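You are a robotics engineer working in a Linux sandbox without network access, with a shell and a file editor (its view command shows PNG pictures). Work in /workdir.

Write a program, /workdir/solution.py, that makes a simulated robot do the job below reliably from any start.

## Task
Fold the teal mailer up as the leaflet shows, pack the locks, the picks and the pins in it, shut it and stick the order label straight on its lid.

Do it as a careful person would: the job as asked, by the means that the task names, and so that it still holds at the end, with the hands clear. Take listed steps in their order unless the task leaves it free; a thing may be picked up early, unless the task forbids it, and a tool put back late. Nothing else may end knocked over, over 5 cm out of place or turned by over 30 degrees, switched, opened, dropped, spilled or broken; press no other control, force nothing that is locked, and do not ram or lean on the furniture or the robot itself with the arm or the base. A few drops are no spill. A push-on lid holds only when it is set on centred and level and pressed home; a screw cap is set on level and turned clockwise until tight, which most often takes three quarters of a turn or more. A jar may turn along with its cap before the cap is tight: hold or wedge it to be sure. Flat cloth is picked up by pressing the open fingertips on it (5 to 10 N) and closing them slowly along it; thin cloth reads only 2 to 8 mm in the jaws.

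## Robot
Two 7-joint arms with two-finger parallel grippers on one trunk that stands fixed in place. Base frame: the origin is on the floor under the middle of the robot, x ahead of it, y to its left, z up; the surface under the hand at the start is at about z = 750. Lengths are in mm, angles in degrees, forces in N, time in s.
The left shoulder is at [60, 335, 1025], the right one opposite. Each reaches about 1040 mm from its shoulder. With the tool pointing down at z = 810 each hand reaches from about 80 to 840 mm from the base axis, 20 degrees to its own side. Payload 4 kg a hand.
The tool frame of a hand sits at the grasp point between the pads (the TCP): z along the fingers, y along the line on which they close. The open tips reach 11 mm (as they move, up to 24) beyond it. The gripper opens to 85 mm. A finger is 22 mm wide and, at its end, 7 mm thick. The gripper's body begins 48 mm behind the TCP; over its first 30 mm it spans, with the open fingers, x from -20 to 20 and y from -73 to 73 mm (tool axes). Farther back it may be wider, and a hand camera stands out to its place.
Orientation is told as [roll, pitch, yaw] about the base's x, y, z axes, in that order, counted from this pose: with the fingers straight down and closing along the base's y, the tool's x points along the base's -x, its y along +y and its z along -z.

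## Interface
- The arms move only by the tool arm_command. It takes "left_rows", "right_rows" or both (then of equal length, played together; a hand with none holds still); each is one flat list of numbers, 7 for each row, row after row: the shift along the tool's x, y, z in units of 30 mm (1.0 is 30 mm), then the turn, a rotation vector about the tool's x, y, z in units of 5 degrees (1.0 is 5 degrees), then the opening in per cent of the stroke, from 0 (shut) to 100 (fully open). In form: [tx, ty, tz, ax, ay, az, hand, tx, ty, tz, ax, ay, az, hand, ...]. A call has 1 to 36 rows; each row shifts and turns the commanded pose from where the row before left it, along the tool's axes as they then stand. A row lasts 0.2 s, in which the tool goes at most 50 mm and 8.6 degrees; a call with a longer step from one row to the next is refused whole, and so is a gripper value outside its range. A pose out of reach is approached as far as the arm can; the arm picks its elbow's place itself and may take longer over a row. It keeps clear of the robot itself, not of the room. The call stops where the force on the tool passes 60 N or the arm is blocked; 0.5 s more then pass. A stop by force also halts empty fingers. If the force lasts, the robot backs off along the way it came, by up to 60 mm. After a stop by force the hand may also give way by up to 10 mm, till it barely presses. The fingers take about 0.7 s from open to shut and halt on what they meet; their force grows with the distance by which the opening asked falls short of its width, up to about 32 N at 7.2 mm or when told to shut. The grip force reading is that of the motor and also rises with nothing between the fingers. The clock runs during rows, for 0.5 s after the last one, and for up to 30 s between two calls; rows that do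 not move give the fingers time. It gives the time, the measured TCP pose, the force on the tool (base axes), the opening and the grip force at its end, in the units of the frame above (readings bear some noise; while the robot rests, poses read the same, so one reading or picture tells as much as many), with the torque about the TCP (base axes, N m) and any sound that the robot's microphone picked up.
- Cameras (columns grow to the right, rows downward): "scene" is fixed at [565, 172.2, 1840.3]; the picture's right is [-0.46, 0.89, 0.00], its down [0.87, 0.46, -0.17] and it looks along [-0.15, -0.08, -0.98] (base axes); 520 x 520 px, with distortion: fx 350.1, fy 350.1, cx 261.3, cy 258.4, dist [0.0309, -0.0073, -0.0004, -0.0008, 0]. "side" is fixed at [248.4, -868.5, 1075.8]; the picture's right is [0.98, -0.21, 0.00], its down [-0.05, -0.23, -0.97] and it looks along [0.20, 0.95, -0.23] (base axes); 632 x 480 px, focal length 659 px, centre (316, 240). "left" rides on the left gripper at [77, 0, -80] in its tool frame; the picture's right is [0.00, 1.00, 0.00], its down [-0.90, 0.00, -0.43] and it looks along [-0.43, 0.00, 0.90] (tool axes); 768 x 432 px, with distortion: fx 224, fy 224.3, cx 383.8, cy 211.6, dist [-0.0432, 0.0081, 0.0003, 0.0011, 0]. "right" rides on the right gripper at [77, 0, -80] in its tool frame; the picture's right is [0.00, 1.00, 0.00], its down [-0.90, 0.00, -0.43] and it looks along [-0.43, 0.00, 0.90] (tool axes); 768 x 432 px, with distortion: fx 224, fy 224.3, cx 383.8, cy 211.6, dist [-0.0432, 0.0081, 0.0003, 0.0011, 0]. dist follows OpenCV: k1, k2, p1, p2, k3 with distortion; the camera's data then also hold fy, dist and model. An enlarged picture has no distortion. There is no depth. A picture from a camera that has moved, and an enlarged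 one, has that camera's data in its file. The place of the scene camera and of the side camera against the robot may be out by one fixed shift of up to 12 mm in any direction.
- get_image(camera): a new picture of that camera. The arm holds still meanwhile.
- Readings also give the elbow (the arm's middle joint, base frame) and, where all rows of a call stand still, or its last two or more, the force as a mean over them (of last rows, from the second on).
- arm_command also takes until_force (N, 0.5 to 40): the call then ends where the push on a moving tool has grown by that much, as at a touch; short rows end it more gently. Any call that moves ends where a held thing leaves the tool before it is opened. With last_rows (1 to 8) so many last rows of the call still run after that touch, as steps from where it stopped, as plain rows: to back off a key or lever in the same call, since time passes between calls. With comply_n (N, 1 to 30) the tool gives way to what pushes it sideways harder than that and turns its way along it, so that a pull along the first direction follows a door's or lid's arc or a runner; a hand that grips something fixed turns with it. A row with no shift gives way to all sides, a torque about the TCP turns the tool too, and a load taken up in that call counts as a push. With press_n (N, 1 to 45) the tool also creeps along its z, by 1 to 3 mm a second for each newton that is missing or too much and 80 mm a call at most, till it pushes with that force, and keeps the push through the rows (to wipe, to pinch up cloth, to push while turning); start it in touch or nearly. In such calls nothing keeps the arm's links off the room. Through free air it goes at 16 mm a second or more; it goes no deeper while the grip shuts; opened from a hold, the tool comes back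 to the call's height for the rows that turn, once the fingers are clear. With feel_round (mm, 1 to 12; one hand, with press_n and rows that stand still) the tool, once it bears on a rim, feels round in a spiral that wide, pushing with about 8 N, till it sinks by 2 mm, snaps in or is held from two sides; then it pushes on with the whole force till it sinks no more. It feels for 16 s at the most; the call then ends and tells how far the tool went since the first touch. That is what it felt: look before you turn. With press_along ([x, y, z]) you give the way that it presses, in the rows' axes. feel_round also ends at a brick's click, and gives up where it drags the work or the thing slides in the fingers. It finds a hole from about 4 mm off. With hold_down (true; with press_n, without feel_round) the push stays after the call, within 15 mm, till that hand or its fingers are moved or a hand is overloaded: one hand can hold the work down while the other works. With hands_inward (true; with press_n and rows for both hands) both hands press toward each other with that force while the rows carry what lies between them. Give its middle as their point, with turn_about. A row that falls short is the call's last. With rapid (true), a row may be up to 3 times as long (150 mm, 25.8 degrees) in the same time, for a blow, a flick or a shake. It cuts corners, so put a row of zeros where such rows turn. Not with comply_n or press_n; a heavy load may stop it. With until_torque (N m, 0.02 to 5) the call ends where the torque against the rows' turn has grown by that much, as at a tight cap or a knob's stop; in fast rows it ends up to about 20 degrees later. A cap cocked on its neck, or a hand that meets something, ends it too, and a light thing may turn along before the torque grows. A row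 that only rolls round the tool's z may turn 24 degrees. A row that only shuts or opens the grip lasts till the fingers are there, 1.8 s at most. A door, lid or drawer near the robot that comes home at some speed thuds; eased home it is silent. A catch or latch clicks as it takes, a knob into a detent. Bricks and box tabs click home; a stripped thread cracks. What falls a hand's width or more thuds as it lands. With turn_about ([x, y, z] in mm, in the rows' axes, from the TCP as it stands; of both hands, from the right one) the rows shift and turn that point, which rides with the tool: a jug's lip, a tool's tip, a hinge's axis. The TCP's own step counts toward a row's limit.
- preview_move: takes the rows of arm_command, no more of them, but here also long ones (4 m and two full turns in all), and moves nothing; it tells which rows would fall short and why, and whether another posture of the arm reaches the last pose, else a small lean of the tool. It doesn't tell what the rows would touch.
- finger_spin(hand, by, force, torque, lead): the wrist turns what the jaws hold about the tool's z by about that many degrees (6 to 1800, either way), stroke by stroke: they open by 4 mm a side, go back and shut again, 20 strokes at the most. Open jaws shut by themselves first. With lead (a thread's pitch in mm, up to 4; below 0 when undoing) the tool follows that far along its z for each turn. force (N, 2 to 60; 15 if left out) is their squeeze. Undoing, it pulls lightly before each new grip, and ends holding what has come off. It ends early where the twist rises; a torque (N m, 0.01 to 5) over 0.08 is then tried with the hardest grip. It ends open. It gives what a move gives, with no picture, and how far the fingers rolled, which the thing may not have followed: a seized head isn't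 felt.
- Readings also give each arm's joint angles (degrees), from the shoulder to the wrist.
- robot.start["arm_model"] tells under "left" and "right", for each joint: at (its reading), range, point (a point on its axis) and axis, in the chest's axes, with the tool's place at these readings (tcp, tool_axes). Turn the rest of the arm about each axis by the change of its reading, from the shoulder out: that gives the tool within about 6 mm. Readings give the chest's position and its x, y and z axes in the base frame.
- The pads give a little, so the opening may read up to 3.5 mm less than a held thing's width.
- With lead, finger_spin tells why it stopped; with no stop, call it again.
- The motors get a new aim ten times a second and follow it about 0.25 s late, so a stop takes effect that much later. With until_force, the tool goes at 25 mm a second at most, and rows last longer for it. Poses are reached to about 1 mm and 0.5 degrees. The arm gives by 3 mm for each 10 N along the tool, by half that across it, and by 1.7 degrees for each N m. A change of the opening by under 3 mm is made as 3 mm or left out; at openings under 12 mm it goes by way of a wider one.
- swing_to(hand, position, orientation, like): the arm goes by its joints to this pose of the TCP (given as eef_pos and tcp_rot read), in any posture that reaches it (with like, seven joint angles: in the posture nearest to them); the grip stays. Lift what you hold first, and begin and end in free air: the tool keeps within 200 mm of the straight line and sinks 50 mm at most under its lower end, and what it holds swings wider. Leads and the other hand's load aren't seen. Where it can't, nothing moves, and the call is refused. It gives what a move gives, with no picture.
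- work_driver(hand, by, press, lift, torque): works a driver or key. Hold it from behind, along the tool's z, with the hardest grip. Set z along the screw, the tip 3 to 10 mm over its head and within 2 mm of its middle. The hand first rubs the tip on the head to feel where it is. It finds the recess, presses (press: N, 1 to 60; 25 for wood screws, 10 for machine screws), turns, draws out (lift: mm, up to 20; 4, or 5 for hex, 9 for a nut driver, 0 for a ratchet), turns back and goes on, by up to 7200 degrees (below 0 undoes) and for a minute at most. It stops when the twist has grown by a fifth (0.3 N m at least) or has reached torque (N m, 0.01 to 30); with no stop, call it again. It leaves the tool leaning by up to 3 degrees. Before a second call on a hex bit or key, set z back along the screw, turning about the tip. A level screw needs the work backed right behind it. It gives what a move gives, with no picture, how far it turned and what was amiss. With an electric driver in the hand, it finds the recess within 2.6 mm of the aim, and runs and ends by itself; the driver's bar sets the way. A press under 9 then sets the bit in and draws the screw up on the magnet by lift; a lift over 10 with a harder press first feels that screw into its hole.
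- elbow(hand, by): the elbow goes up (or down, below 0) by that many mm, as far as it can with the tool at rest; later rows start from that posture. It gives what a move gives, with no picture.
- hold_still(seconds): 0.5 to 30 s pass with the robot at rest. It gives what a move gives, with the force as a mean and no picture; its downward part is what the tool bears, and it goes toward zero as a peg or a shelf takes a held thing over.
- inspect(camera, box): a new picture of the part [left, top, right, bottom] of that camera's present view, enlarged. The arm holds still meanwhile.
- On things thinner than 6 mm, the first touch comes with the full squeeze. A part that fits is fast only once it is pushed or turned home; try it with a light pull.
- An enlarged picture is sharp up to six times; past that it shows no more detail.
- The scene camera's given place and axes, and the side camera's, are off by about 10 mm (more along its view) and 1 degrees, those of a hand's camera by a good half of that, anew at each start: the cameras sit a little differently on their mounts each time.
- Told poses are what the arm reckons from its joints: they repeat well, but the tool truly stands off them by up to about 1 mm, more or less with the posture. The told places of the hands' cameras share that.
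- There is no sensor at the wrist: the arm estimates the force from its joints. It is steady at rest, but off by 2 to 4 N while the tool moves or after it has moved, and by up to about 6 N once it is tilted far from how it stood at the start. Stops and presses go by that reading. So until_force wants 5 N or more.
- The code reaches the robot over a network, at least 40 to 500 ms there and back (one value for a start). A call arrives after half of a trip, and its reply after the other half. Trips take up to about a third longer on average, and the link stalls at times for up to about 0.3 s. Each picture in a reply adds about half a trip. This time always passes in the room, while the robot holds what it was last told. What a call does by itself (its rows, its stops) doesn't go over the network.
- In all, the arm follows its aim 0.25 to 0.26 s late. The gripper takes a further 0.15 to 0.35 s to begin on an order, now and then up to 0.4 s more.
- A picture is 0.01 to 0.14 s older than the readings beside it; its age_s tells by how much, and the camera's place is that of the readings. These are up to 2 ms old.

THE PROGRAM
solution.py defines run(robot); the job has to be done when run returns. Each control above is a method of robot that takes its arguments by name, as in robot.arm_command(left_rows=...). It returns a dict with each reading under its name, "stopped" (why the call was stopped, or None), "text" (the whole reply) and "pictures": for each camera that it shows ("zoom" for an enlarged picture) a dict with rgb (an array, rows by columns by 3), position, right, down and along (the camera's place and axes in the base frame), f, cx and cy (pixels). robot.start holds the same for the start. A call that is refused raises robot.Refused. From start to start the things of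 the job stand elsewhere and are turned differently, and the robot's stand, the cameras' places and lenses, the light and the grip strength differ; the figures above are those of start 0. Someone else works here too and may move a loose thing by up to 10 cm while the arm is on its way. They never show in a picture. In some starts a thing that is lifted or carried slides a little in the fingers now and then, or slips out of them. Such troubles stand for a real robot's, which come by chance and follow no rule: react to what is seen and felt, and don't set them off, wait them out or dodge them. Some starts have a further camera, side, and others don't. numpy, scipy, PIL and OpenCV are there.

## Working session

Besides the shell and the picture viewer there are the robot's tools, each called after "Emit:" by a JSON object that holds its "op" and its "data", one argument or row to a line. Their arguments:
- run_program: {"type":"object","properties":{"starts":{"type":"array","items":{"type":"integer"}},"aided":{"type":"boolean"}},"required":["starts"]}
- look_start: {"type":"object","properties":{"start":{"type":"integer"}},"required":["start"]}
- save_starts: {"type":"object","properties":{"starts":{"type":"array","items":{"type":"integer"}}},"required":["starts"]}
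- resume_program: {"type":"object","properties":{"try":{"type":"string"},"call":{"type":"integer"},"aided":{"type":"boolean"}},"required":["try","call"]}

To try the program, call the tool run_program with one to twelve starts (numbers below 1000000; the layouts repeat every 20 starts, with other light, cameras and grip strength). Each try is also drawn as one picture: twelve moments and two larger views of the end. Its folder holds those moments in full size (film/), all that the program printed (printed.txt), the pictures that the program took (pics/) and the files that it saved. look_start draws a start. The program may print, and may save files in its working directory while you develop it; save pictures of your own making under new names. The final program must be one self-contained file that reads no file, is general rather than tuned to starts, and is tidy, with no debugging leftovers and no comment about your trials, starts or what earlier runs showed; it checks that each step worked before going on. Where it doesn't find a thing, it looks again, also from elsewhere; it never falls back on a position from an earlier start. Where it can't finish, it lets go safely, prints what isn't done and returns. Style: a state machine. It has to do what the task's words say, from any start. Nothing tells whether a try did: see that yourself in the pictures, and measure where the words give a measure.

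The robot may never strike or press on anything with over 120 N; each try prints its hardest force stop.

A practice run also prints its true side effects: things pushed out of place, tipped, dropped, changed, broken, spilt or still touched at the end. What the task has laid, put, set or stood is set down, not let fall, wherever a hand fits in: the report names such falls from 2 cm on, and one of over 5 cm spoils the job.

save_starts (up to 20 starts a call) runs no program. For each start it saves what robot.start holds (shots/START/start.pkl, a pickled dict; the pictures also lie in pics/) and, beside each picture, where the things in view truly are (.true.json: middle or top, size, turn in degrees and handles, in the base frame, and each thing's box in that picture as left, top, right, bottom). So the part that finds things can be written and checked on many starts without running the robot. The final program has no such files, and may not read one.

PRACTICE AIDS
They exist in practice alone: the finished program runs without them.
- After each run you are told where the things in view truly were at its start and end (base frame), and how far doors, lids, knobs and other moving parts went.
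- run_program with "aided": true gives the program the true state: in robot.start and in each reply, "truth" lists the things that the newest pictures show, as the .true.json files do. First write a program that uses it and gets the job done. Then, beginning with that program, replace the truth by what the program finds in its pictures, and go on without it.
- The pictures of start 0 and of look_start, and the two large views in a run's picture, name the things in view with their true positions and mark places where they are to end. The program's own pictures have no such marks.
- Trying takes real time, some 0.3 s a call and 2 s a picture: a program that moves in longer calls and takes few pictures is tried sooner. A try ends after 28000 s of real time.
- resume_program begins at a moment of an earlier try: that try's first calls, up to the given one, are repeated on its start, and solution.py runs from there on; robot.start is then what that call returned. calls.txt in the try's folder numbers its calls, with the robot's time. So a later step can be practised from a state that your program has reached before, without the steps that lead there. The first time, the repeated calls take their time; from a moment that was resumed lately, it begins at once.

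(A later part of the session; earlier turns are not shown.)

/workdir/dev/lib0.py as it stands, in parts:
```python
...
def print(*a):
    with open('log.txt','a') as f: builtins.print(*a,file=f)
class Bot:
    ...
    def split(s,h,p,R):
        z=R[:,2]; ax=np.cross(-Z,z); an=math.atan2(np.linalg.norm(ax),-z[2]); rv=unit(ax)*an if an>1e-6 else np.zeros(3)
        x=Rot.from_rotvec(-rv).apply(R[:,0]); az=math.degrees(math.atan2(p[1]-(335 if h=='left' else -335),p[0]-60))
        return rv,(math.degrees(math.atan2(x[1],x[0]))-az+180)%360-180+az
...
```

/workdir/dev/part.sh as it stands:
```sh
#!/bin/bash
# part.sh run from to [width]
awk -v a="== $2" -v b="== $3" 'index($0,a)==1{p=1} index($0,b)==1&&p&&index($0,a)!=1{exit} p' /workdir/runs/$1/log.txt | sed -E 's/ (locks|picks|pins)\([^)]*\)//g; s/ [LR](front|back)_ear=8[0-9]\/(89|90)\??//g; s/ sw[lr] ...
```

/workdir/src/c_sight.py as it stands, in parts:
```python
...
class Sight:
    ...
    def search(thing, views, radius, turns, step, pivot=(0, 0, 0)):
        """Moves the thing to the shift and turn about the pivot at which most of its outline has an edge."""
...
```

```bash
cd /workdir; diff <(sed -n '/def iron_side/,/def lock_side/p' runs/080_start102/solution.py) <(sed -n '/def iron_side/,/def lock_side/p' src/e_fold.py); cat dev/x_iron.py; cat dev/show.py; grep -h "SEEN mailer" runs/083_*/log.txt | awk '{print $3}' | sort -n | uniq -c | head -30
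```

```text
13c13
<                                                    (86, 58, -10, 0, 31))]}, 3)
---
>                                                    (86, 58, -8, 0, 30))]}, 1.7)
15c15
<         self.move({side: [finger(82, 62, -10), finger(95, 75, 0), finger(150, 120, 15)]}, 15)
---
>         self.move({side: [finger(82, 62, -8), finger(95, 75, 0), finger(150, 120, 15)]}, 15)
_good=Job.iron_side
def _bad(self,side):
    if self.attempt: return _good(self,side)
    def finger(u, w, lean, inward=0, down=0):
        return Aim(vec(side * u, -12, w), leaning(side * lean, 0, V), 0, vec(-side * inward, 0, -down))
    self.fly({side: finger(190, 55, 25)}, 125)
    self.move({side: [finger(150, 48, 25), finger(115, 62, 25), finger(96, 68, 25)]}, 14)
    self.move({side: [finger(*key) for key in ((85, 69, 20, 4, 3), (80, 66, 10, 4, 6), (79, 62, 0, 3, 12),(79, 60, -6, 3, 22), (79, 58, -12, 3, 32))]}, 3)
    self.arms.wait(2)
    self.move({side: [finger(79, 62, -12), finger(95, 75, 0), finger(150, 120, 15)]}, 15)
Job.iron_side=_bad
# show.py run n1,n2,... [scale] [truth]  : draws the box (state stored at the picture, or truth) on pictures
exec(open('/workdir/dev/off.py').read())
def state_from_truth(box,tr):
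    m=tr['teal mailer']; box.frame=Frame(*m['centre'][:2],750,m['yaw'])
    for k in list(box.panels)[1:]:
        x=tr.get(k) or tr.get(k.replace(' wing',' lid wing')) or tr.get(k.replace('tuck','lid tuck'))
        if x and 'now' in x: box.state[k]=x['now']
def views_of(run,ns):
    out=[]
    for n in ns:
        d=load(f'/workdir/runs/{run}/view{n:03d}.pkl')
        for k,v in d['pics'].items(): out.append(View(v,d['mounts'][k]))
    return out,d
if __name__=='__main__' and len(sys.argv)>2 and sys.argv[0].endswith('show.py'):
    run=sys.argv[1]; ns=[int(a) for a in sys.argv[2].split(',')]; sc=float(sys.argv[3]) if len(sys.argv)>3 else 1
    ims=[]
    for n in ns:
        vs,d=views_of(run,[n]); box=Thing('m','teal',mailer_panels(),CARD); box.state.update(d['state'])
        if 'truth' in sys.argv: state_from_truth(box,d['truth'])
        ims+=[draw(v,[] if 'bare' in sys.argv else [box],sc,30 if sc>1 else None) for v in vs]
    sheet(ims,2)
      1 0.35
      1 0.37
      1 0.38
      1 0.39
      2 0.40
      1 0.42
      3 0.43
      3 0.44
      2 0.46
      1 0.49
      1 0.50
      1 0.52
      1 0.54
      1 0.56
      2 0.57
      1 0.59
      2 0.63
      1 0.64
      1 0.66
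      3 0.67
      1 0.68
      2 0.69
      8 0.70
      4 0.71
      7 0.72
     11 0.73
      7 0.74
     10 0.75
     12 0.76
     11 0.77
```

```bash
cd /workdir; python3 dev/show.py 083_start10 262 1.0; cp /tmp/a.png /tmp/b.png; python3 dev/show.py 083_start10 262 1.0 truth; python3 -c "
from PIL import Image
a=Image.open('/tmp/b.png');b=Image.open('/tmp/a.png');c=Image.new('RGB',(a.width,a.height*2));c.paste(a,(0,0));c.paste(b,(0,a.height));c.save('/tmp/a.png')"
```

```text
(no output)
```

View /tmp/a.png

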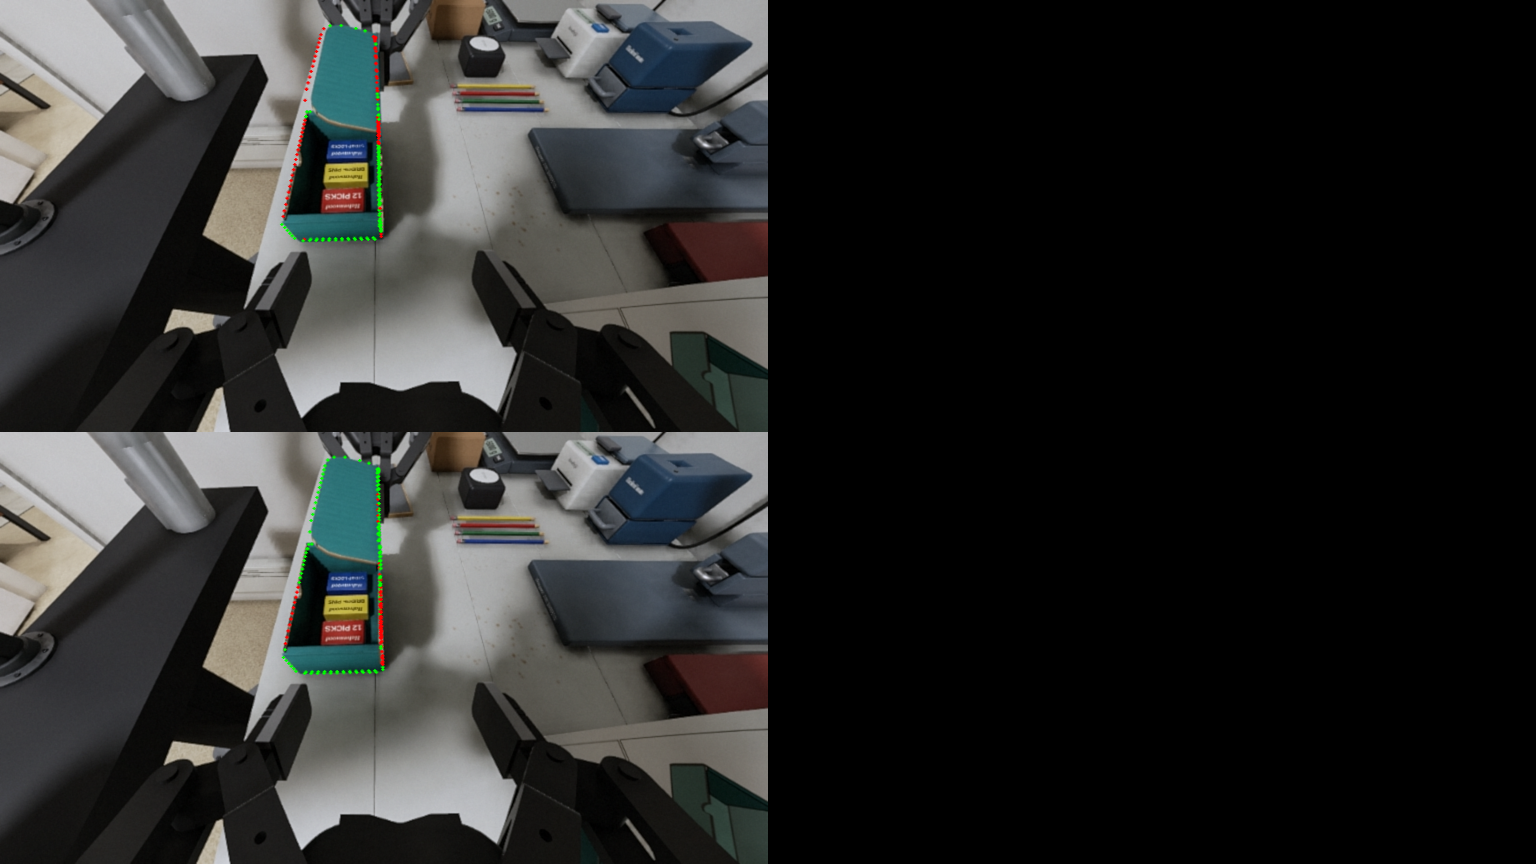

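```bash
cd /workdir; for d in runs/083_* ; do n=$(basename $d); echo -n "$n: "; awk '/^== /{st=$2" "$3" "$4" "$5" "$6; sub(/#.*/,"",st)} match($0,/tilt[0-9]+/){t=substr($0,RSTART+4,RLENGTH-4)+0; if(t>m[st]){m[st]=t}} /^== /{if(!(st in o)){o[st]=1; ord[++k]=st}} END{for(i=1;i<=k;i++) if(m[ord[i]]>2) printf "%s=%d; ", ord[i], m[ord[i]]; print ""}' $d/log.txt; done; echo; dev/part.sh 083_start111 "fold the right back ear" "raise the left side" 170
```

```text
083_start0: raise the right side =5; 
083_start1: raise the right side =5; roll the right side =6; 
083_start10: raise the right side =5; roll the right side =3; 
083_start111: fold the right front ear=7; fold the left back ear=9; raise the left side =9; raise the right side =7; roll the right side =6; 
083_start115: raise the right side =6; roll the right side =4; 
083_start17: raise the right side =5; roll the right side =4; 
083_start18: raise the right side =7; roll the right side =3; 
083_start2: raise the right side =5; roll the right side =3; 
083_start206: raise the right side =5; roll the right side =4; 
083_start7: raise the right side =6; roll the right side =4; 
083_start8: raise the right side =6; roll the right side =5; 
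083_start9: raise the right side =5; 

== fold the right back ear #77 t=185 try 0 real=563
#78 fold_ear r[197 78 98] | 
#79 fold_ear r[122 78 13] | 
#80 fold_ear r[63 27 11] F(10 -3 -1) | Rback_ear=159 back=91 box(0,-1,2;0) lid=-56
#82 fold_ear r[144 22 58] | Rback_ear=91
#83 observe r[165 -43 149] | 
  SEEN mailer 0.88 0.3s err(2.3,0.5;-0.4) Rback_ear=84/91
== fold the right front ear #84 t=200 try 0 real=615
#85 let_go l[-146 109 85] | box(3,-2,1;0) lid=-34
#86 observe l[-166 -39 149] r[165 -41 148] | 
  SEEN mailer 0.79 0.5s err(0.9,0.5;-0.3) back=71/91? Rback_ear=86/91
#89 pinch l[-58 -57 109] | 
#90 pinch l[-46 -54 19] | back=71
#91 pinch l[-46 -54 19] op2.8 | box(1,-2,3;0) tilt2 front=86
#92 fold_ear r[157 -106 111] | box(0,-3,6;0) tilt7 front=91
#93 fold_ear r[115 -93 7] | 
#94 fold_ear r[60 -29 11] | Rfront_ear=151
#96 fold_ear r[128 -24 68] | Rback_ear=88 Rfront_ear=87
#97 observe r[165 39 148] | 
  SEEN mailer 0.43 0.3s err(1.0,-0.4;-0.6) front=87/91 back=73/69
  SEEN mailer 0.46 0.3s err(5.3,-0.1;-0.7) back=74/69
== fold the left back ear #98 t=240 try 0 real=739
#99 pinch r[57 -57 109] | 
#100 pinch r[46 -54 18] | 
#101 pinch r[46 -53 17] op3.2 | 
#102 let_go l[-52 -55 111] | back=68 box(5,-2,7;0) tilt9
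#103 fold_ear l[-198 79 97] | 
#104 fold_ear l[-122 79 12] | back=66
#105 fold_ear l[-59 33 19] | Lback_ear=153 back=70 box(7,0,5;-1) tilt6
#106 fold_ear wait | back=67
#107 fold_ear l[-145 27 67] | Lback_ear=86 box(5,-2,6;0) tilt8
#108 observe l[-166 -38 150] | 
  SEEN mailer 0.49 0.4s err(-0.6,-0.9;-0.4) front=84/92 back=75/67
== fold the left front ear #109 t=272 try 0 real=868
#110 fold_ear l[-157 -107 114] | 
#111 fold_ear l[-115 -93 10] | 
#112 fold_ear l[-60 -29 13] | Lfront_ear=155
#113 fold_ear wait | back=64
#114 fold_ear l[-128 -24 70] | Lfront_ear=89
#115 observe l[-164 45 150] | 
  SEEN mailer 0.54 0.4s err(-0.2,1.5;-0.4) back=75/64
```

```bash
cd /workdir; for d in runs/080_* runs/083_* ; do n=$(basename $d); echo -n "$n: "; dev/part.sh $n "fold the front wall" "crease the lid" 300 | grep -o ' front=[0-9/]*' | tail -2 | tr '\n' ' '; echo; done; dev/part.sh 080_start111 "fold the right front ear" "fold the left back ear" 170
```

```text
080_start102:  front=155  front=90 
080_start105:  front=155  front=90 
080_start107:  front=154  front=89 
080_start109:  front=155  front=90 
080_start110:  front=153  front=89 
080_start111:  front=156  front=90 
080_start112:  front=155  front=90 
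080_start113:  front=154  front=90 
080_start114:  front=154  front=89 
080_start115:  front=153  front=89 
080_start116:  front=154  front=89 
080_start119:  front=155  front=90 
083_start0:  front=154  front=90 
083_start1:  front=154  front=89 
083_start10:  front=153  front=89 
083_start111:  front=155  front=90 
083_start115:  front=155  front=90 
083_start17:  front=154  front=90 
083_start18:  front=152  front=88 
083_start2:  front=155  front=90 
083_start206:  front=155  front=90 
083_start7:  front=155  front=90 
083_start8:  front=154  front=89 
083_start9:  front=154  front=89 
== fold the right front ear #90 t=212 try 0 real=510
#91 let_go l[-147 106 83] | box(3,-3,1;-1) lid=-33
#92 observe l[-165 -43 149] r[166 -36 148] | 
  SEEN mailer 0.86 0.6s err(0.7,0.5;-0.8) back=70/91? Rback_ear=84/98
#95 pinch l[-66 -56 109] | 
#96 pinch l[-47 -53 18] | back=70
#97 pinch l[-47 -52 18] op2.8 | box(1,-1,2;0) tilt2
#98 fold_ear r[156 -106 113] | box(1,-2,4;0) tilt5 front=95
#99 fold_ear r[115 -92 9] | 
#100 fold_ear r[77 -18 9] F(27 8 1) | Rfront_ear=96 box(-16,-3,3;1) tilt3
#102 fold_ear r[128 -22 65] | Rfront_ear=54 box(-3,-3,4;0) tilt3
#103 observe r[165 45 149] | front=92
  SEEN mailer 0.50 0.3s err(0.8,1.4;-0.5) lid=-25/-33? Rfront_ear=85/54 Rback_ear=84/97
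```

```bash
cd /workdir; for s in 102 109; do grep -n -B3 -A4 "passed its limit" runs/080_start$s/log.txt | cut -c1-420 | head -12; n=$(grep -m1 "passed its limit" runs/080_start$s/log.txt | sed -E 's/#([0-9]+).*/\1/'); grep -E "^($((n-1))|$n) " runs/080_start$s/joints.txt; done; grep -E "iron_side" runs/080_start105/joints.txt runs/080_start110/joints.txt| tail -12; sed -n 185,191p runs/080_start102/calls.txt | cut -c1-200
```

```text
183-  SEEN mailer 0.72 0.4s err(1.2,0.5;-0.1) lid=-36/-30? Louter=35/40? Ltop=17/1 Linner=18/27 Rtop=90/95 Rinner=90/86
184-#187 iron_side l[-191 -12 54] | 
185-#188 iron_side l[-98 -12 67] | Lback_ear=89 Lfront_ear=89 Linner=33 Louter=83
186:#189 iron_side l[-84 -12 59] swl=-22 | Linner=28 Louter=85 Ltop=80 !stopped in row 16 (left hand): the force on the tool passed its limit at 60 N (the readings are from after the stop); the commanded pose is now the measured one
187:SETBACK stopped in row 16 (left hand): the force on the tool passed its limit at 60 N (the readings are from after the stop); the commanded pose is now the measured one
188-#191 free_hands l[-73 -12 125] | 
189-#192 let_go r[87 -11 88] | Ltop=49 box(1,-2,1;0)
190-#193 observe l[-164 -43 148] r[166 -37 149] swl=13 | Lfront_ear=84 Louter=48
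191-  SEEN mailer 0.60 0.6s err(0.5,-0.6;-0.3) Ltop=18/49 Linner=18/29
188 iron_side arm [34, 29, 5, 124, -54, 36, 20] [52, 27, 25, 133, -28, 24, -3]
189 iron_side arm [80, 39, 36, 102, -19, 54, -36] [52, 27, 25, 133, -28, 24, -3]
191-  SEEN mailer 0.75 0.3s err(0.4,0.6;-0.1) Lfront_ear=87/82? Ltop=13/3? Linner=15/24 Rtop=90/95 Rinner=90/86
192-#192 iron_side l[-190 -13 55] |  !head pan, tilt: [13.4, 68.2]
193-#193 iron_side l[-98 -12 69] | Lback_ear=89 Lfront_ear=89 Linner=31 Louter=83 Ltop=5 !head pan, tilt: [13.4, 68.2]
194:#194 iron_side l[-87 -12 58] | Louter=79 Ltop=80 !head pan, tilt: [13.4, 68.2] !stopped in row 16 (left hand): the force on the tool passed its limit at 60 N (the readings are from after the stop); the commanded pose is now the measured one
195:SETBACK stopped in row 16 (left hand): the force on the tool passed its limit at 60 N (the readings are from after the stop); the commanded pose is now the measured one
196-#195 free_hands wait |  !head pan, tilt: [13.4, 68.2]
197-#196 free_hands l[-75 -11 126] | Linner=28 front=88 !head pan, tilt: [13.4, 68.2]
198-#197 let_go r[85 -11 88] | Lfront_ear=84 Ltop=48 !head pan, tilt: [13.4, 68.2]
199-#198 observe swr=7 elbow |  !head pan, tilt: [13.4, 68.2]
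193 iron_side arm [19, 27, 21, 130, -50, 47, 44] [66, 36, 25, 112, -24, 37, -26]
194 iron_side arm [76, 33, 49, 122, -23, 42, -12] [66, 36, 24, 112, -24, 37, -26]
runs/080_start105/joints.txt:179 iron_side arm [-6, 36, 4, 110, -32, 53, 38] [55, 42, 22, 99, -21, 44, -24]
runs/080_start105/joints.txt:180 iron_side arm [4, 34, 2, 111, -35, 49, 27] [55, 42, 22, 99, -21, 44, -24]
runs/080_start105/joints.txt:181 iron_side arm [50, 35, 25, 107, -8, 45, -21] [55, 42, 22, 99, -21, 44, -24]
runs/080_start105/joints.txt:183 iron_side arm [14, 24, 14, 110, -25, 54, 18] [55, 42, 22, 99, -21, 44, -24]
runs/080_start110/joints.txt:156 iron_side arm [-1, 63, -7, 64, -40, 90, 85] [21, 36, 27, 116, -52, 55, 43]
runs/080_start110/joints.txt:157 iron_side arm [-1, 63, -7, 64, -40, 90, 85] [33, 35, 25, 112, -54, 53, 29]
runs/080_start110/joints.txt:158 iron_side arm [-1, 63, -7, 64, -40, 90, 85] [70, 44, 46, 98, -27, 56, -17]
runs/080_start110/joints.txt:160 iron_side arm [-1, 63, -7, 64, -40, 90, 85] [42, 26, 37, 112, -39, 56, 15]
runs/080_start110/joints.txt:180 iron_side arm [6, 36, 10, 111, -39, 52, 37] [53, 38, 26, 107, -25, 40, -15]
runs/080_start110/joints.txt:181 iron_side arm [17, 34, 8, 110, -41, 49, 25] [53, 38, 26, 107, -25, 40, -15]
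runs/080_start110/joints.txt:182 iron_side arm [60, 39, 32, 101, -14, 50, -22] [53, 38, 26, 107, -25, 40, -15]
runs/080_start110/joints.txt:184 iron_side arm [28, 25, 22, 109, -31, 55, 15] [53, 38, 26, 107, -25, 40, -15]
185 447.0 s arm_command
186 447.1 s get_image
187 451.3 s arm_command
188 453.5 s arm_command
189 457.8 s arm_command
190 459.3 s hold_still
191 461.7 s arm_command
```

```bash
cd /workdir; grep -l "" runs/0[6-8]*/log.txt | wc -l; grep -H "left the tool" runs/0[6-8]*/log.txt | cut -c1-120 | sed 's/runs\///; s/\/log.txt//' ; echo; for d in runs/079_* runs/080_* runs/083_*; do echo -n "$(basename $d): "; grep -E "^#[0-9]+ (pack|take|spot) " $d/log.txt | grep -oE "(locks|picks|pins)\([^)]*\)" | tr '\n' ' '; echo; done | cut -c1-330
```

```text
64
064_start16:#165 roll_side r[81 -10 51] F(1 -0 6) op24.2/23N | Rinner=43 Rtop=33 box(-3,-1,1;1) lid=-35 !st
064_start16:SETBACK stopped in row 2 (right hand): the held thing left the tool; the commanded pose is now 
070_start15:#173 lock_side l[-86 -14 13] op15.2/0N | Linner=100 Ltop=79 !stopped in row 1 (left hand): the 
070_start15:SETBACK stopped in row 1 (left hand): the held thing left the tool; the commanded pose is now t
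070_start15:#316 shut_lid r[10 -18 94] | tuck_flap=113 !stopped in row 8 (right hand): the held thing left 
070_start15:SETBACK stopped in row 8 (right hand): the held thing left the tool; the commanded pose is now 
070_start15:#328 shut_lid r[10 -19 90] | box(1,8,1;0) lid=60 locks(-50,6,11;-89,t0) picks(42,6,11;-90,t0) p
070_start15:SETBACK stopped in row 9 (right hand): the held thing left the tool; the commanded pose is now 
070_start9:#310 shut_lid r[11 -18 89] op38.1/4N | lid=53 tuck_flap=116 !stopped in row 11 (right hand): the
070_start9:SETBACK stopped in row 11 (right hand): the held thing left the tool; the commanded pose is now 
071_start18:#182 lock_side l[-85 -13 3] op9.7/6N | Linner=102 Ltop=78 box(0,-2,2;0) !stopped in row 6 (left
071_start18:#237 pack l[-160 0 49] swl=14 | pins(-183,4,8;-76,t0) !stopped in row 13 (left hand): the held 
071_start18:SETBACK stopped in row 13 (left hand): the held thing left the tool; the commanded pose is now 
071_start2:#189 lock_side l[-85 -13 15] op14.8/0N | Linner=101 Ltop=78 !stopped in row 1 (left hand): the h
074_start13:#184 lock_side l[-85 -12 88] | Linner=70 Ltop=30 !stopped in row 2 (left hand): the held thing 
076_start13:#184 lock_side l[-84 -11 89] | Linner=71 Ltop=28 !stopped in row 2 (left hand): the held thing 
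079_start101:#184 roll_side l[-82 -12 16] op17.7/8N swl=-14 | Linner=90 Louter=89 Ltop=79 box(-1,-2,2;0) !s
079_start103:#173 lock_side l[-85 -12 14] op9.6/16N | Linner=100 Ltop=80 !heard: click !stopped in row 2 (l
079_start18:#237 pack l[-273 19 51] | pins(-294,22,17;-13,t0) !stopped in row 4 (left hand): the held thing
079_start18:SETBACK stopped in row 4 (left hand): the held thing left the tool; the commanded pose is now t
080_start105:#320 shut_lid r[10 -28 67] op37.0/3N | box(-1,-1,1;-2) lid=76 pins(-7,-1,11;89,t0) tuck_flap=1
080_start109:#312 shut_lid r[10 -22 91] op37.5/2N | lid=54 picks(40,-11,11;-91,t0) pins(-4,-8,11;-91,t0) tu
080_start110:#187 roll_side l[-83 -13 13] op16.3/6N | Linner=96 Louter=89 Ltop=75 !stopped in row 25 (left 
080_start111:#202 roll_side r[84 -12 13] | Rback_ear=90 Rfront_ear=90 Rinner=116 Router=90 Rtop=58 back=88 
080_start111:#237 lock_side r[84 -12 14] op14.8/1N | lid=-40 !stopped in row 1 (right hand): the held thing
080_start113:#178 lock_side r[86 -12 13] op14.9/0N | Rtop=78 lid=-33 !stopped in row 1 (right hand): the he
080_start114:#282 shut_lid r[11 -21 91] op37.2/1N | lid=55 locks(-50,-4,11;-91,t0) picks(40,-9,11;-91,t0) t
083_start0:#276 shut_lid r[10 -21 92] | lid=54 tuck_flap=115 !stopped in row 9 (right hand): the held thing
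083_start1:#300 shut_lid r[9 -20 92] | lid=54 tuck_flap=113 !stopped in row 9 (right hand): the held thing 
083_start111:#172 lock_side r[87 -12 13] op9.6/4N | Rinner=112 Rtop=68 !stopped in row 2 (right hand): the 
083_start115:#231 lock_side l[-86 -12 15] op9.6/18N | Linner=100 Ltop=80 !heard: click !stopped in row 2 (l
083_start115:#331 shut_lid r[9 -30 69] | lid=73 tuck_flap=116 !stopped in row 16 (right hand): the held thi
083_start18:#164 lock_side r[86 -11 15] op9.7/12N | Rinner=102 Rtop=79 box(2,-2,2;0) !stopped in row 2 (rig
083_start18:#301 shut_lid r[11 -20 93] | lid=53 tuck_flap=113 !stopped in row 9 (right hand): the held thin
083_start2:#198 lock_side l[-85 -12 15] op9.6/10N | Linner=102 Ltop=78 !stopped in row 2 (left hand): the h
083_start7:#197 roll_side l[-83 -11 13] | Linner=106 Louter=90 Ltop=71 !stopped in row 25 (left hand): the 

079_start100: locks(-160,-1,50;-90,t1) locks(-47,3,89;-90,t19) locks(-48,2,16;-90,t18) locks(-49,3,11;-90,t0) picks(-159,-2,51;-90,t0) picks(39,2,90;-91,t18) picks(38,1,16;-91,t18) picks(38,1,11;-90,t0) pins(-160,-1,49;-90,t0) pins(-5,2,88;-90,t0) pins(-5,2,13;-90,t0) 
079_start101: locks(-160,1,49;90,t0) locks(-47,4,90;90,t18) locks(-47,3,16;90,t18) locks(-49,4,11;90,t0) picks(-161,-0,50;90,t0) picks(39,4,90;90,t18) picks(38,4,16;90,t18) picks(38,4,11;90,t0) pins(-160,-0,49;90,t0) pins(-6,5,88;90,t0) pins(-6,5,14;90,t0) pins(-6,5,11;91,t0) 
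079_start103: locks(-160,1,49;91,t0) locks(-48,3,90;91,t18) locks(-48,3,16;91,t17) locks(-48,3,11;91,t0) picks(-160,-1,52;91,t0) picks(39,2,92;90,t18) picks(38,2,18;90,t18) picks(40,3,11;91,t0) pins(-160,-1,50;90,t0) pins(-5,3,90;90,t0) pins(-5,3,15;90,t0) pins(-5,3,11;90,t0) 
079_start105: 
079_start106: locks(-160,-0,51;-90,t0) locks(-47,2,91;-90,t17) locks(-48,2,16;-90,t17) locks(-49,2,11;-89,t0) picks(-160,-1,52;-89,t0) picks(39,2,92;-89,t18) picks(38,2,18;-89,t18) picks(41,1,11;-89,t0) pins(-160,-0,50;-89,t0) pins(-4,3,91;-89,t0) pins(-5,3,14;-89,t0) pins(-5,3,11;-91,t0) 
079_start107: 
079_start108: locks(-162,-0,52;-89,t0) locks(-47,3,92;-89,t18) locks(-47,3,18;-89,t18) locks(-49,3,11;-89,t0) picks(-161,-0,53;-89,t0) picks(38,3,92;-89,t18) picks(37,3,18;-89,t18) picks(39,4,11;-88,t0) pins(-161,-1,51;-89,t0) pins(-6,3,91;-89,t0) pins(-6,4,14;-89,t0) pins(-6,3,11;-90,t0) 
079_start18: locks(-160,1,50;-90,t0) locks(-47,4,91;-90,t18) locks(-47,3,16;-90,t18) locks(-48,3,11;-90,t0) picks(-160,-0,51;-90,t1) picks(38,3,92;-90,t18) picks(37,3,17;-90,t18) picks(39,3,11;-88,t0) pins(-294,22,17;-13,t0) pins(-161,0,49;-90,t0) pins(-5,4,89;-90,t0) pins(-6,4,12;-90,t0) locks(-51,3,11;-89,t0) 
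080_start102: locks(-159,-1,49;-89,t0) locks(-46,4,90;-90,t18) locks(-47,4,16;-90,t18) locks(-47,4,11;-90,t0) picks(-160,-2,51;-90,t0) picks(39,1,91;-90,t18) picks(38,1,17;-90,t18) picks(39,1,11;-89,t0) pins(-161,-1,49;-90,t1) pins(-6,3,89;-90,t1) pins(-6,3,13;-90,t1) locks(-50,4,11;-90,t0) 
080_start105: locks(-392,71,17;177,t0) locks(-160,-1,49;89,t0) locks(-50,3,89;90,t18) locks(-49,2,16;89,t17) locks(-50,2,11;89,t0) picks(-160,-1,51;89,t0) picks(38,2,90;89,t18) picks(38,1,16;89,t17) picks(38,2,11;89,t0) pins(-160,-1,49;90,t0) pins(-5,2,89;90,t0) pins(-5,2,12;90,t0) picks(41,2,11;90,t0) 
080_start107: locks(-159,-0,51;90,t1) locks(-47,3,93;90,t17) locks(-46,2,17;90,t17) locks(-48,3,11;91,t0) picks(-160,-1,52;90,t0) picks(39,-1,94;90,t18) picks(39,-1,19;90,t18) picks(41,-1,11;90,t0) pins(-160,1,48;90,t0) pins(-6,3,89;90,t0) pins(-6,4,12;90,t0) locks(-51,3,11;90,t0) 
080_start109: locks(-160,0,51;-90,t0) locks(-45,2,91;-90,t18) locks(-45,2,16;-90,t18) locks(-46,1,11;-90,t0) picks(-160,0,51;-90,t0) picks(41,3,90;-90,t18) picks(40,3,16;-90,t18) picks(40,3,11;-90,t0) pins(-160,-1,50;-90,t0) pins(-4,3,90;-90,t0) pins(-3,3,14;-90,t0) locks(-49,1,11;-90,t0) pins(-3,3,11;-90,t0) 
080_start110: locks(-160,3,51;-90,t0) locks(-47,5,90;-90,t18) locks(-47,5,16;-90,t18) locks(-48,5,11;-89,t0) picks(-160,3,52;-90,t0) picks(39,5,92;-90,t18) picks(38,5,17;-90,t18) picks(39,5,11;-90,t0) pins(-160,3,51;-90,t0) pins(-5,4,91;-90,t0) pins(-4,5,15;-90,t0) picks(42,5,11;-90,t0) pins(-4,6,11;-90,t0) 
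080_start111: locks(-160,1,50;-91,t0) locks(-47,3,90;-91,t18) locks(-47,3,16;-91,t18) locks(-48,2,11;-90,t0) picks(-159,-3,53;90,t0) picks(37,-1,92;90,t18) picks(39,-1,19;90,t18) picks(40,-1,11;91,t0) pins(-160,-2,50;90,t0) pins(-4,1,89;90,t0) pins(-5,-0,14;90,t0) pins(-5,-0,11;90,t0) 
080_start112: locks(-161,-1,49;-90,t1) locks(-48,3,90;-90,t19) locks(-47,2,16;-90,t18) locks(-48,2,11;-90,t0) picks(-160,-1,51;-90,t1) picks(39,1,91;-90,t17) picks(38,0,16;-90,t17) picks(38,0,11;-90,t0) pins(-161,-1,50;-90,t0) pins(-5,2,90;-90,t1) pins(-5,2,14;-90,t0) pins(-5,2,11;-91,t0) 
080_start113: locks(-160,1,50;90,t0) locks(-48,5,91;90,t18) locks(-48,4,16;90,t18) locks(-48,4,11;90,t0) picks(-161,-0,52;90,t0) picks(38,3,91;90,t18) picks(37,3,17;90,t18) picks(39,3,11;90,t0) pins(-161,-0,50;90,t0) pins(-5,3,89;90,t1) pins(-6,3,15;90,t0) pins(-5,3,11;90,t0) 
080_start114: locks(-161,-1,50;-90,t0) locks(-48,3,91;-89,t18) locks(-47,3,16;-89,t18) locks(-49,3,11;-89,t0) picks(-160,-1,52;-90,t0) picks(38,2,92;-90,t18) picks(39,2,18;-90,t18) picks(41,2,11;-90,t0) pins(-160,-1,50;-90,t0) pins(-4,2,90;-90,t0) pins(-5,3,13;-90,t0) 
080_start115: 
080_start116: locks(-159,2,48;90,t1) locks(-47,4,88;90,t18) locks(-47,4,16;90,t17) locks(-48,4,11;90,t0) picks(-159,0,46;90,t1) picks(41,3,87;90,t18) picks(41,3,16;90,t18) picks(40,3,11;90,t0) pins(-159,1,47;90,t0) pins(-4,4,87;90,t0) pins(-3,5,12;90,t0) locks(-51,5,11;86,t0) 
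080_start119: locks(-161,2,50;90,t1) locks(-49,4,89;90,t17) locks(-49,4,16;90,t17) locks(-51,4,11;90,t0) picks(-161,1,51;90,t0) picks(39,4,92;89,t18) picks(39,3,17;89,t18) picks(40,4,11;90,t0) pins(-160,2,49;90,t1) pins(-5,6,88;90,t1) pins(-5,5,12;90,t1) 
083_start0: locks(-160,-1,49;-89,t1) locks(-47,1,90;-90,t18) locks(-47,1,16;-90,t18) locks(-48,1,11;-91,t0) picks(-160,-2,51;-90,t1) picks(39,-2,91;-90,t19) picks(38,-2,17;-90,t19) picks(40,-2,11;-91,t0) pins(-159,1,47;-90,t0) pins(-3,4,87;-90,t0) pins(-4,4,11;-90,t0) 
083_start1: locks(-276,-30,17;-95,t0) locks(-159,4,50;90,t0) locks(-46,7,92;90,t18) locks(-46,6,16;90,t18) locks(-47,6,11;90,t0) picks(-161,-1,51;90,t1) picks(38,2,90;90,t17) picks(37,2,16;90,t17) picks(37,2,11;90,t0) pins(-161,-1,49;90,t1) pins(-6,2,88;90,t0) pins(-5,3,14;90,t0) locks(-50,6,11;90,t0) picks(40,2,11;90,t0) pins(-
083_start10: locks(-160,-0,51;-90,t1) locks(-47,3,91;-89,t18) locks(-47,2,17;-90,t18) locks(-48,3,11;-91,t0) picks(-161,-1,52;-90,t0) picks(38,2,92;-90,t18) picks(37,1,17;-90,t18) picks(39,2,11;-90,t0) pins(-160,-0,49;-89,t1) pins(-5,4,88;-90,t1) pins(-5,4,14;-90,t0) pins(-5,4,11;-90,t0) 
083_start111: locks(-159,2,51;-91,t0) locks(-45,4,90;-91,t18) locks(-45,4,17;-91,t18) locks(-46,3,11;-89,t0) picks(-160,-1,53;90,t0) picks(39,2,93;90,t18) picks(39,2,18;90,t18) picks(40,2,11;90,t0) pins(-160,-0,51;90,t0) pins(-4,3,90;90,t0) pins(-4,4,15;90,t0) pins(-4,4,11;90,t0) 
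083_start115: locks(-160,1,51;-90,t0) locks(-47,3,91;-90,t18) locks(-47,3,16;-90,t18) locks(-48,3,11;-89,t0) picks(-160,-0,52;-90,t0) picks(38,3,92;-90,t18) picks(38,2,18;-90,t18) picks(40,3,11;-89,t0) pins(-160,3,50;-90,t0) pins(-5,6,90;-90,t0) pins(-5,6,13;-90,t0) 
083_start17: locks(-159,2,49;90,t0) locks(-47,5,90;90,t18) locks(-47,5,16;90,t17) locks(-47,5,11;90,t0) picks(-158,0,51;90,t0) picks(-160,1,54;91,t0) picks(37,4,94;90,t18) picks(37,5,20;90,t18) picks(39,5,11;89,t0) pins(-160,1,49;91,t1) pins(-5,4,89;91,t0) pins(-6,4,13;91,t0) locks(-50,4,11;91,t0) 
083_start18: locks(-159,2,50;-91,t0) locks(-47,4,90;-91,t18) locks(-46,5,16;-91,t18) locks(-47,5,11;-90,t0) picks(-160,1,51;-90,t0) picks(38,3,91;-91,t18) picks(38,3,16;-91,t18) picks(39,3,11;-91,t0) pins(-159,1,48;-90,t0) pins(-6,3,90;-91,t0) pins(-5,4,13;-91,t0) 
083_start2: locks(-379,-74,17;84,t0) locks(-161,-1,49;-91,t0) locks(-48,2,90;-90,t18) locks(-48,2,16;-91,t18) locks(-49,1,11;-89,t0) picks(-162,-1,51;-90,t0) picks(38,3,91;-90,t18) picks(37,3,17;-90,t18) picks(39,3,11;-90,t0) pins(-161,-1,50;-89,t0) pins(-5,3,90;-89,t0) pins(-6,3,15;-89,t0) locks(-52,2,11;-92,t0) pins(-6,3,11;-9
083_start206: locks(-161,2,52;-90,t0) locks(-48,5,92;-90,t18) locks(-47,4,18;-90,t18) locks(-49,3,11;-90,t0) picks(-160,-0,53;-90,t0) picks(37,3,92;-90,t18) picks(37,3,19;-90,t18) picks(40,3,11;-90,t0) pins(-161,1,52;-90,t0) pins(-7,3,92;-90,t0) pins(-7,3,16;-90,t0) pins(-7,3,11;-90,t0) 
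083_start7: locks(-161,-1,52;90,t1) locks(-47,2,92;90,t19) locks(-47,2,17;90,t19) locks(-49,2,11;89,t0) picks(-161,-4,55;90,t0) picks(35,-0,94;90,t18) picks(35,-0,20;90,t18) picks(38,-0,11;91,t0) pins(-160,-2,50;90,t1) pins(-6,2,90;90,t0) pins(-7,3,16;90,t0) pins(-7,3,11;91,t0) 
083_start8: locks(-158,-0,50;-90,t0) locks(-45,3,90;-90,t18) locks(-45,3,16;-90,t18) locks(-46,3,11;-90,t0) picks(-159,-2,53;-90,t0) picks(40,-1,92;-90,t18) picks(39,-1,18;-90,t18) picks(40,-1,11;-91,t0) pins(-159,-1,50;-90,t0) pins(-6,0,90;-90,t0) pins(-6,1,13;-90,t0) locks(-50,3,11;-90,t0) 
083_start9: locks(-160,-2,51;-91,t0) locks(-45,1,92;-91,t18) locks(-46,1,17;-91,t18) locks(-47,1,11;-91,t0) picks(-160,-2,51;-90,t0) picks(39,1,91;-90,t18) picks(39,1,17;-90,t18) picks(40,1,11;-91,t0) pins(-159,-2,51;-91,t0) pins(-3,0,92;-91,t0) pins(-4,-1,15;-91,t1) pins(-4,0,11;-91,t0) 
```

View /workdir/runs/083_start8/film.png

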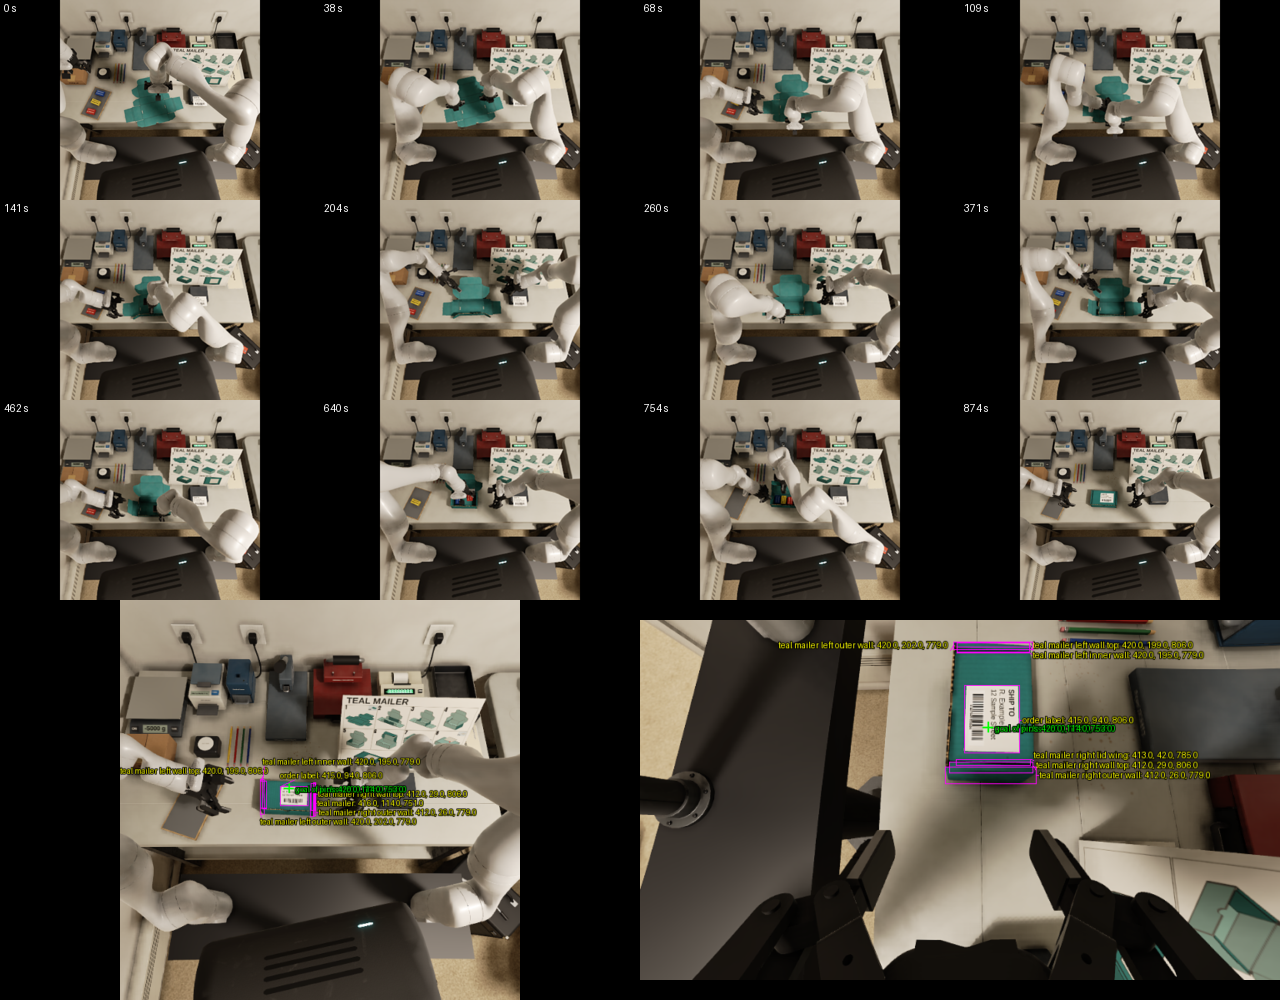

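```bash
cd /workdir; grep -E "^== (shut|fetch|lay|press)" runs/083_start8/log.txt; ls runs/083_start8/view3[2-6]*; ls pics | head -30
```

```text
== shut the lid #317 t=735 try 0 real=2344
== fetch the label #332 t=778 try 0 real=2493
== lay the label #339 t=797 try 0 real=2530
== press the label down #355 t=833 try 0 real=2642
runs/083_start8/view331.pkl
runs/083_start8/view332.pkl
runs/083_start8/view334.pkl
runs/083_start8/view336.pkl
runs/083_start8/view341.pkl
runs/083_start8/view345.pkl
runs/083_start8/view355.pkl
runs/083_start8/view362.pkl
runs/083_start8/view363.pkl
runs/083_start8/view365.pkl
runs/083_start8/view367.pkl
runs/083_start8/view368.pkl
```

```bash
cd /workdir; python3 dev/show.py 083_start8 331,365 1.0 bare; python3 - <<'E'
from PIL import Image
a=Image.open('/tmp/a.png'); print(a.size)
E
find /workdir -iname "*leaf*" | head
```

```text
(1536, 432)
```

View /tmp/a.png

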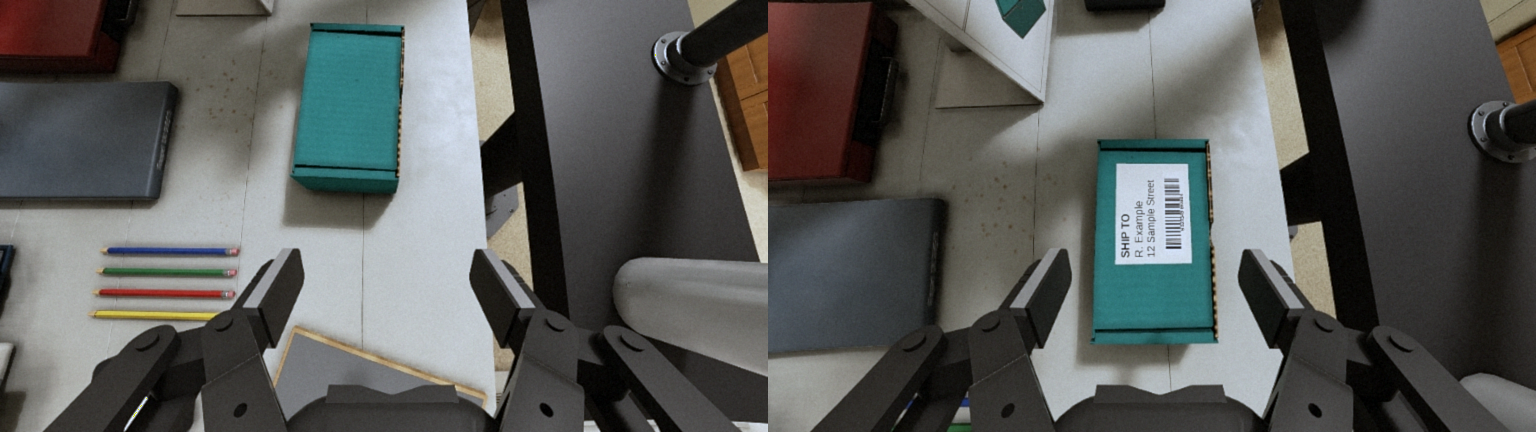

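```bash
cd /workdir; ls -R pics | head; ls runs | head -12; ls runs/00[1-4]*/pics | head -40
```

```text
pics:
002_start0
003_start0
004_start0
005_start0
006_start0
007_start0
008_start0
009_start4
010_start4
011_start0
012_start0
013_start0
runs/002_start0/pics:
000_left.json
000_left.png
000_right.json
000_right.png
000_scene.json
000_scene.png
000_side.json
000_side.png
003_right.json
003_right.png
004_zoom.json
004_zoom.png
006_zoom.json
006_zoom.png
008_right.json
008_right.png
009_zoom.json
009_zoom.png
011_zoom.json
011_zoom.png
012_zoom.json
012_zoom.png
013_zoom.json
013_zoom.png
017_right.json
017_right.png
018_zoom.json
018_zoom.png
019_zoom.json
019_zoom.png
020_zoom.json
020_zoom.png

runs/003_start0/pics:
000_left.json
000_left.png
000_right.json
000_right.png
000_scene.json
```

```bash
cd /workdir; python3 - <<'E'
from PIL import Image
fs=['004','006','009','011','012','013']
ims=[Image.open(f'runs/002_start0/pics/{f}_zoom.png').convert('RGB') for f in fs]
c=Image.new('RGB',(1536,800))
for i,m in enumerate(ims):
    m.thumbnail((512,400)); c.paste(m,((i%3)*512,(i//3)*400))
c.save('/tmp/a.png')
E
```

```text
(no output)
```

View /tmp/a.png

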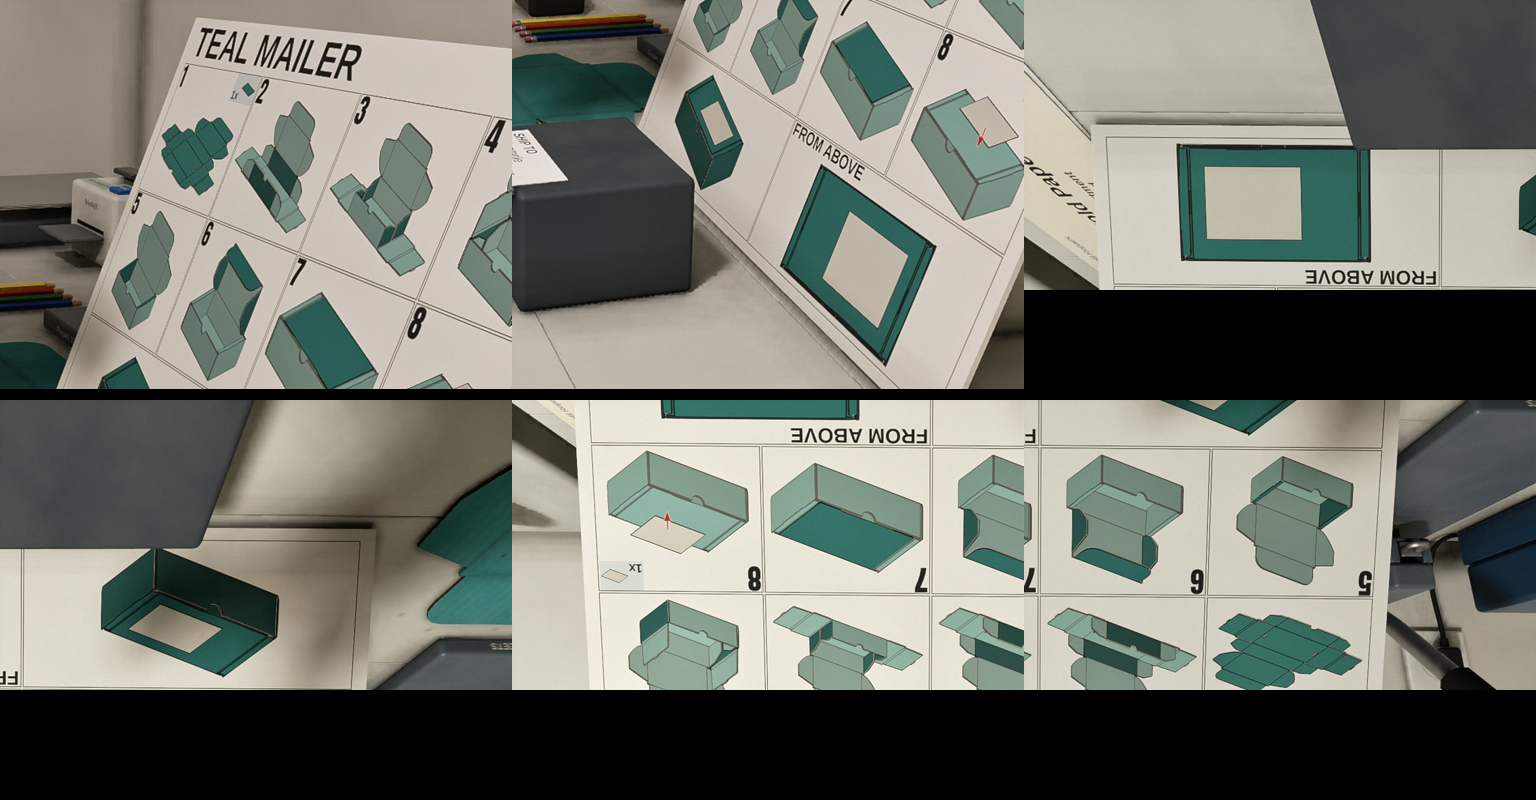

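```bash
cd /workdir; python3 - <<'E'
from PIL import Image
import glob,re
ds=sorted(glob.glob('runs/083_*')+glob.glob('runs/080_*'))
seen={}
for d in ds:
    s=int(d.split('start')[1])%20
    seen.setdefault(s,d)
c=Image.new('RGB',(1500,1000))
for i,(s,d) in enumerate(sorted(seen.items())):
    L=open(d+'/log.txt').read()
    n=int(re.search(r'== square the blank up #(\d+)',L)[1])
    f=glob.glob(f'{d}/pics/{n:03d}_right.png')
    m=Image.open(f[0]).convert('RGB').crop((384,0,768,330)).resize((300,250))
    c.paste(m,((i%5)*300,(i//5)*250))
print(sorted(seen))
c.save('/tmp/a.png')
E
```

```text
Traceback (most recent call last):
  File "<stdin>", line 13, in <module>
IndexError: list index out of range
```

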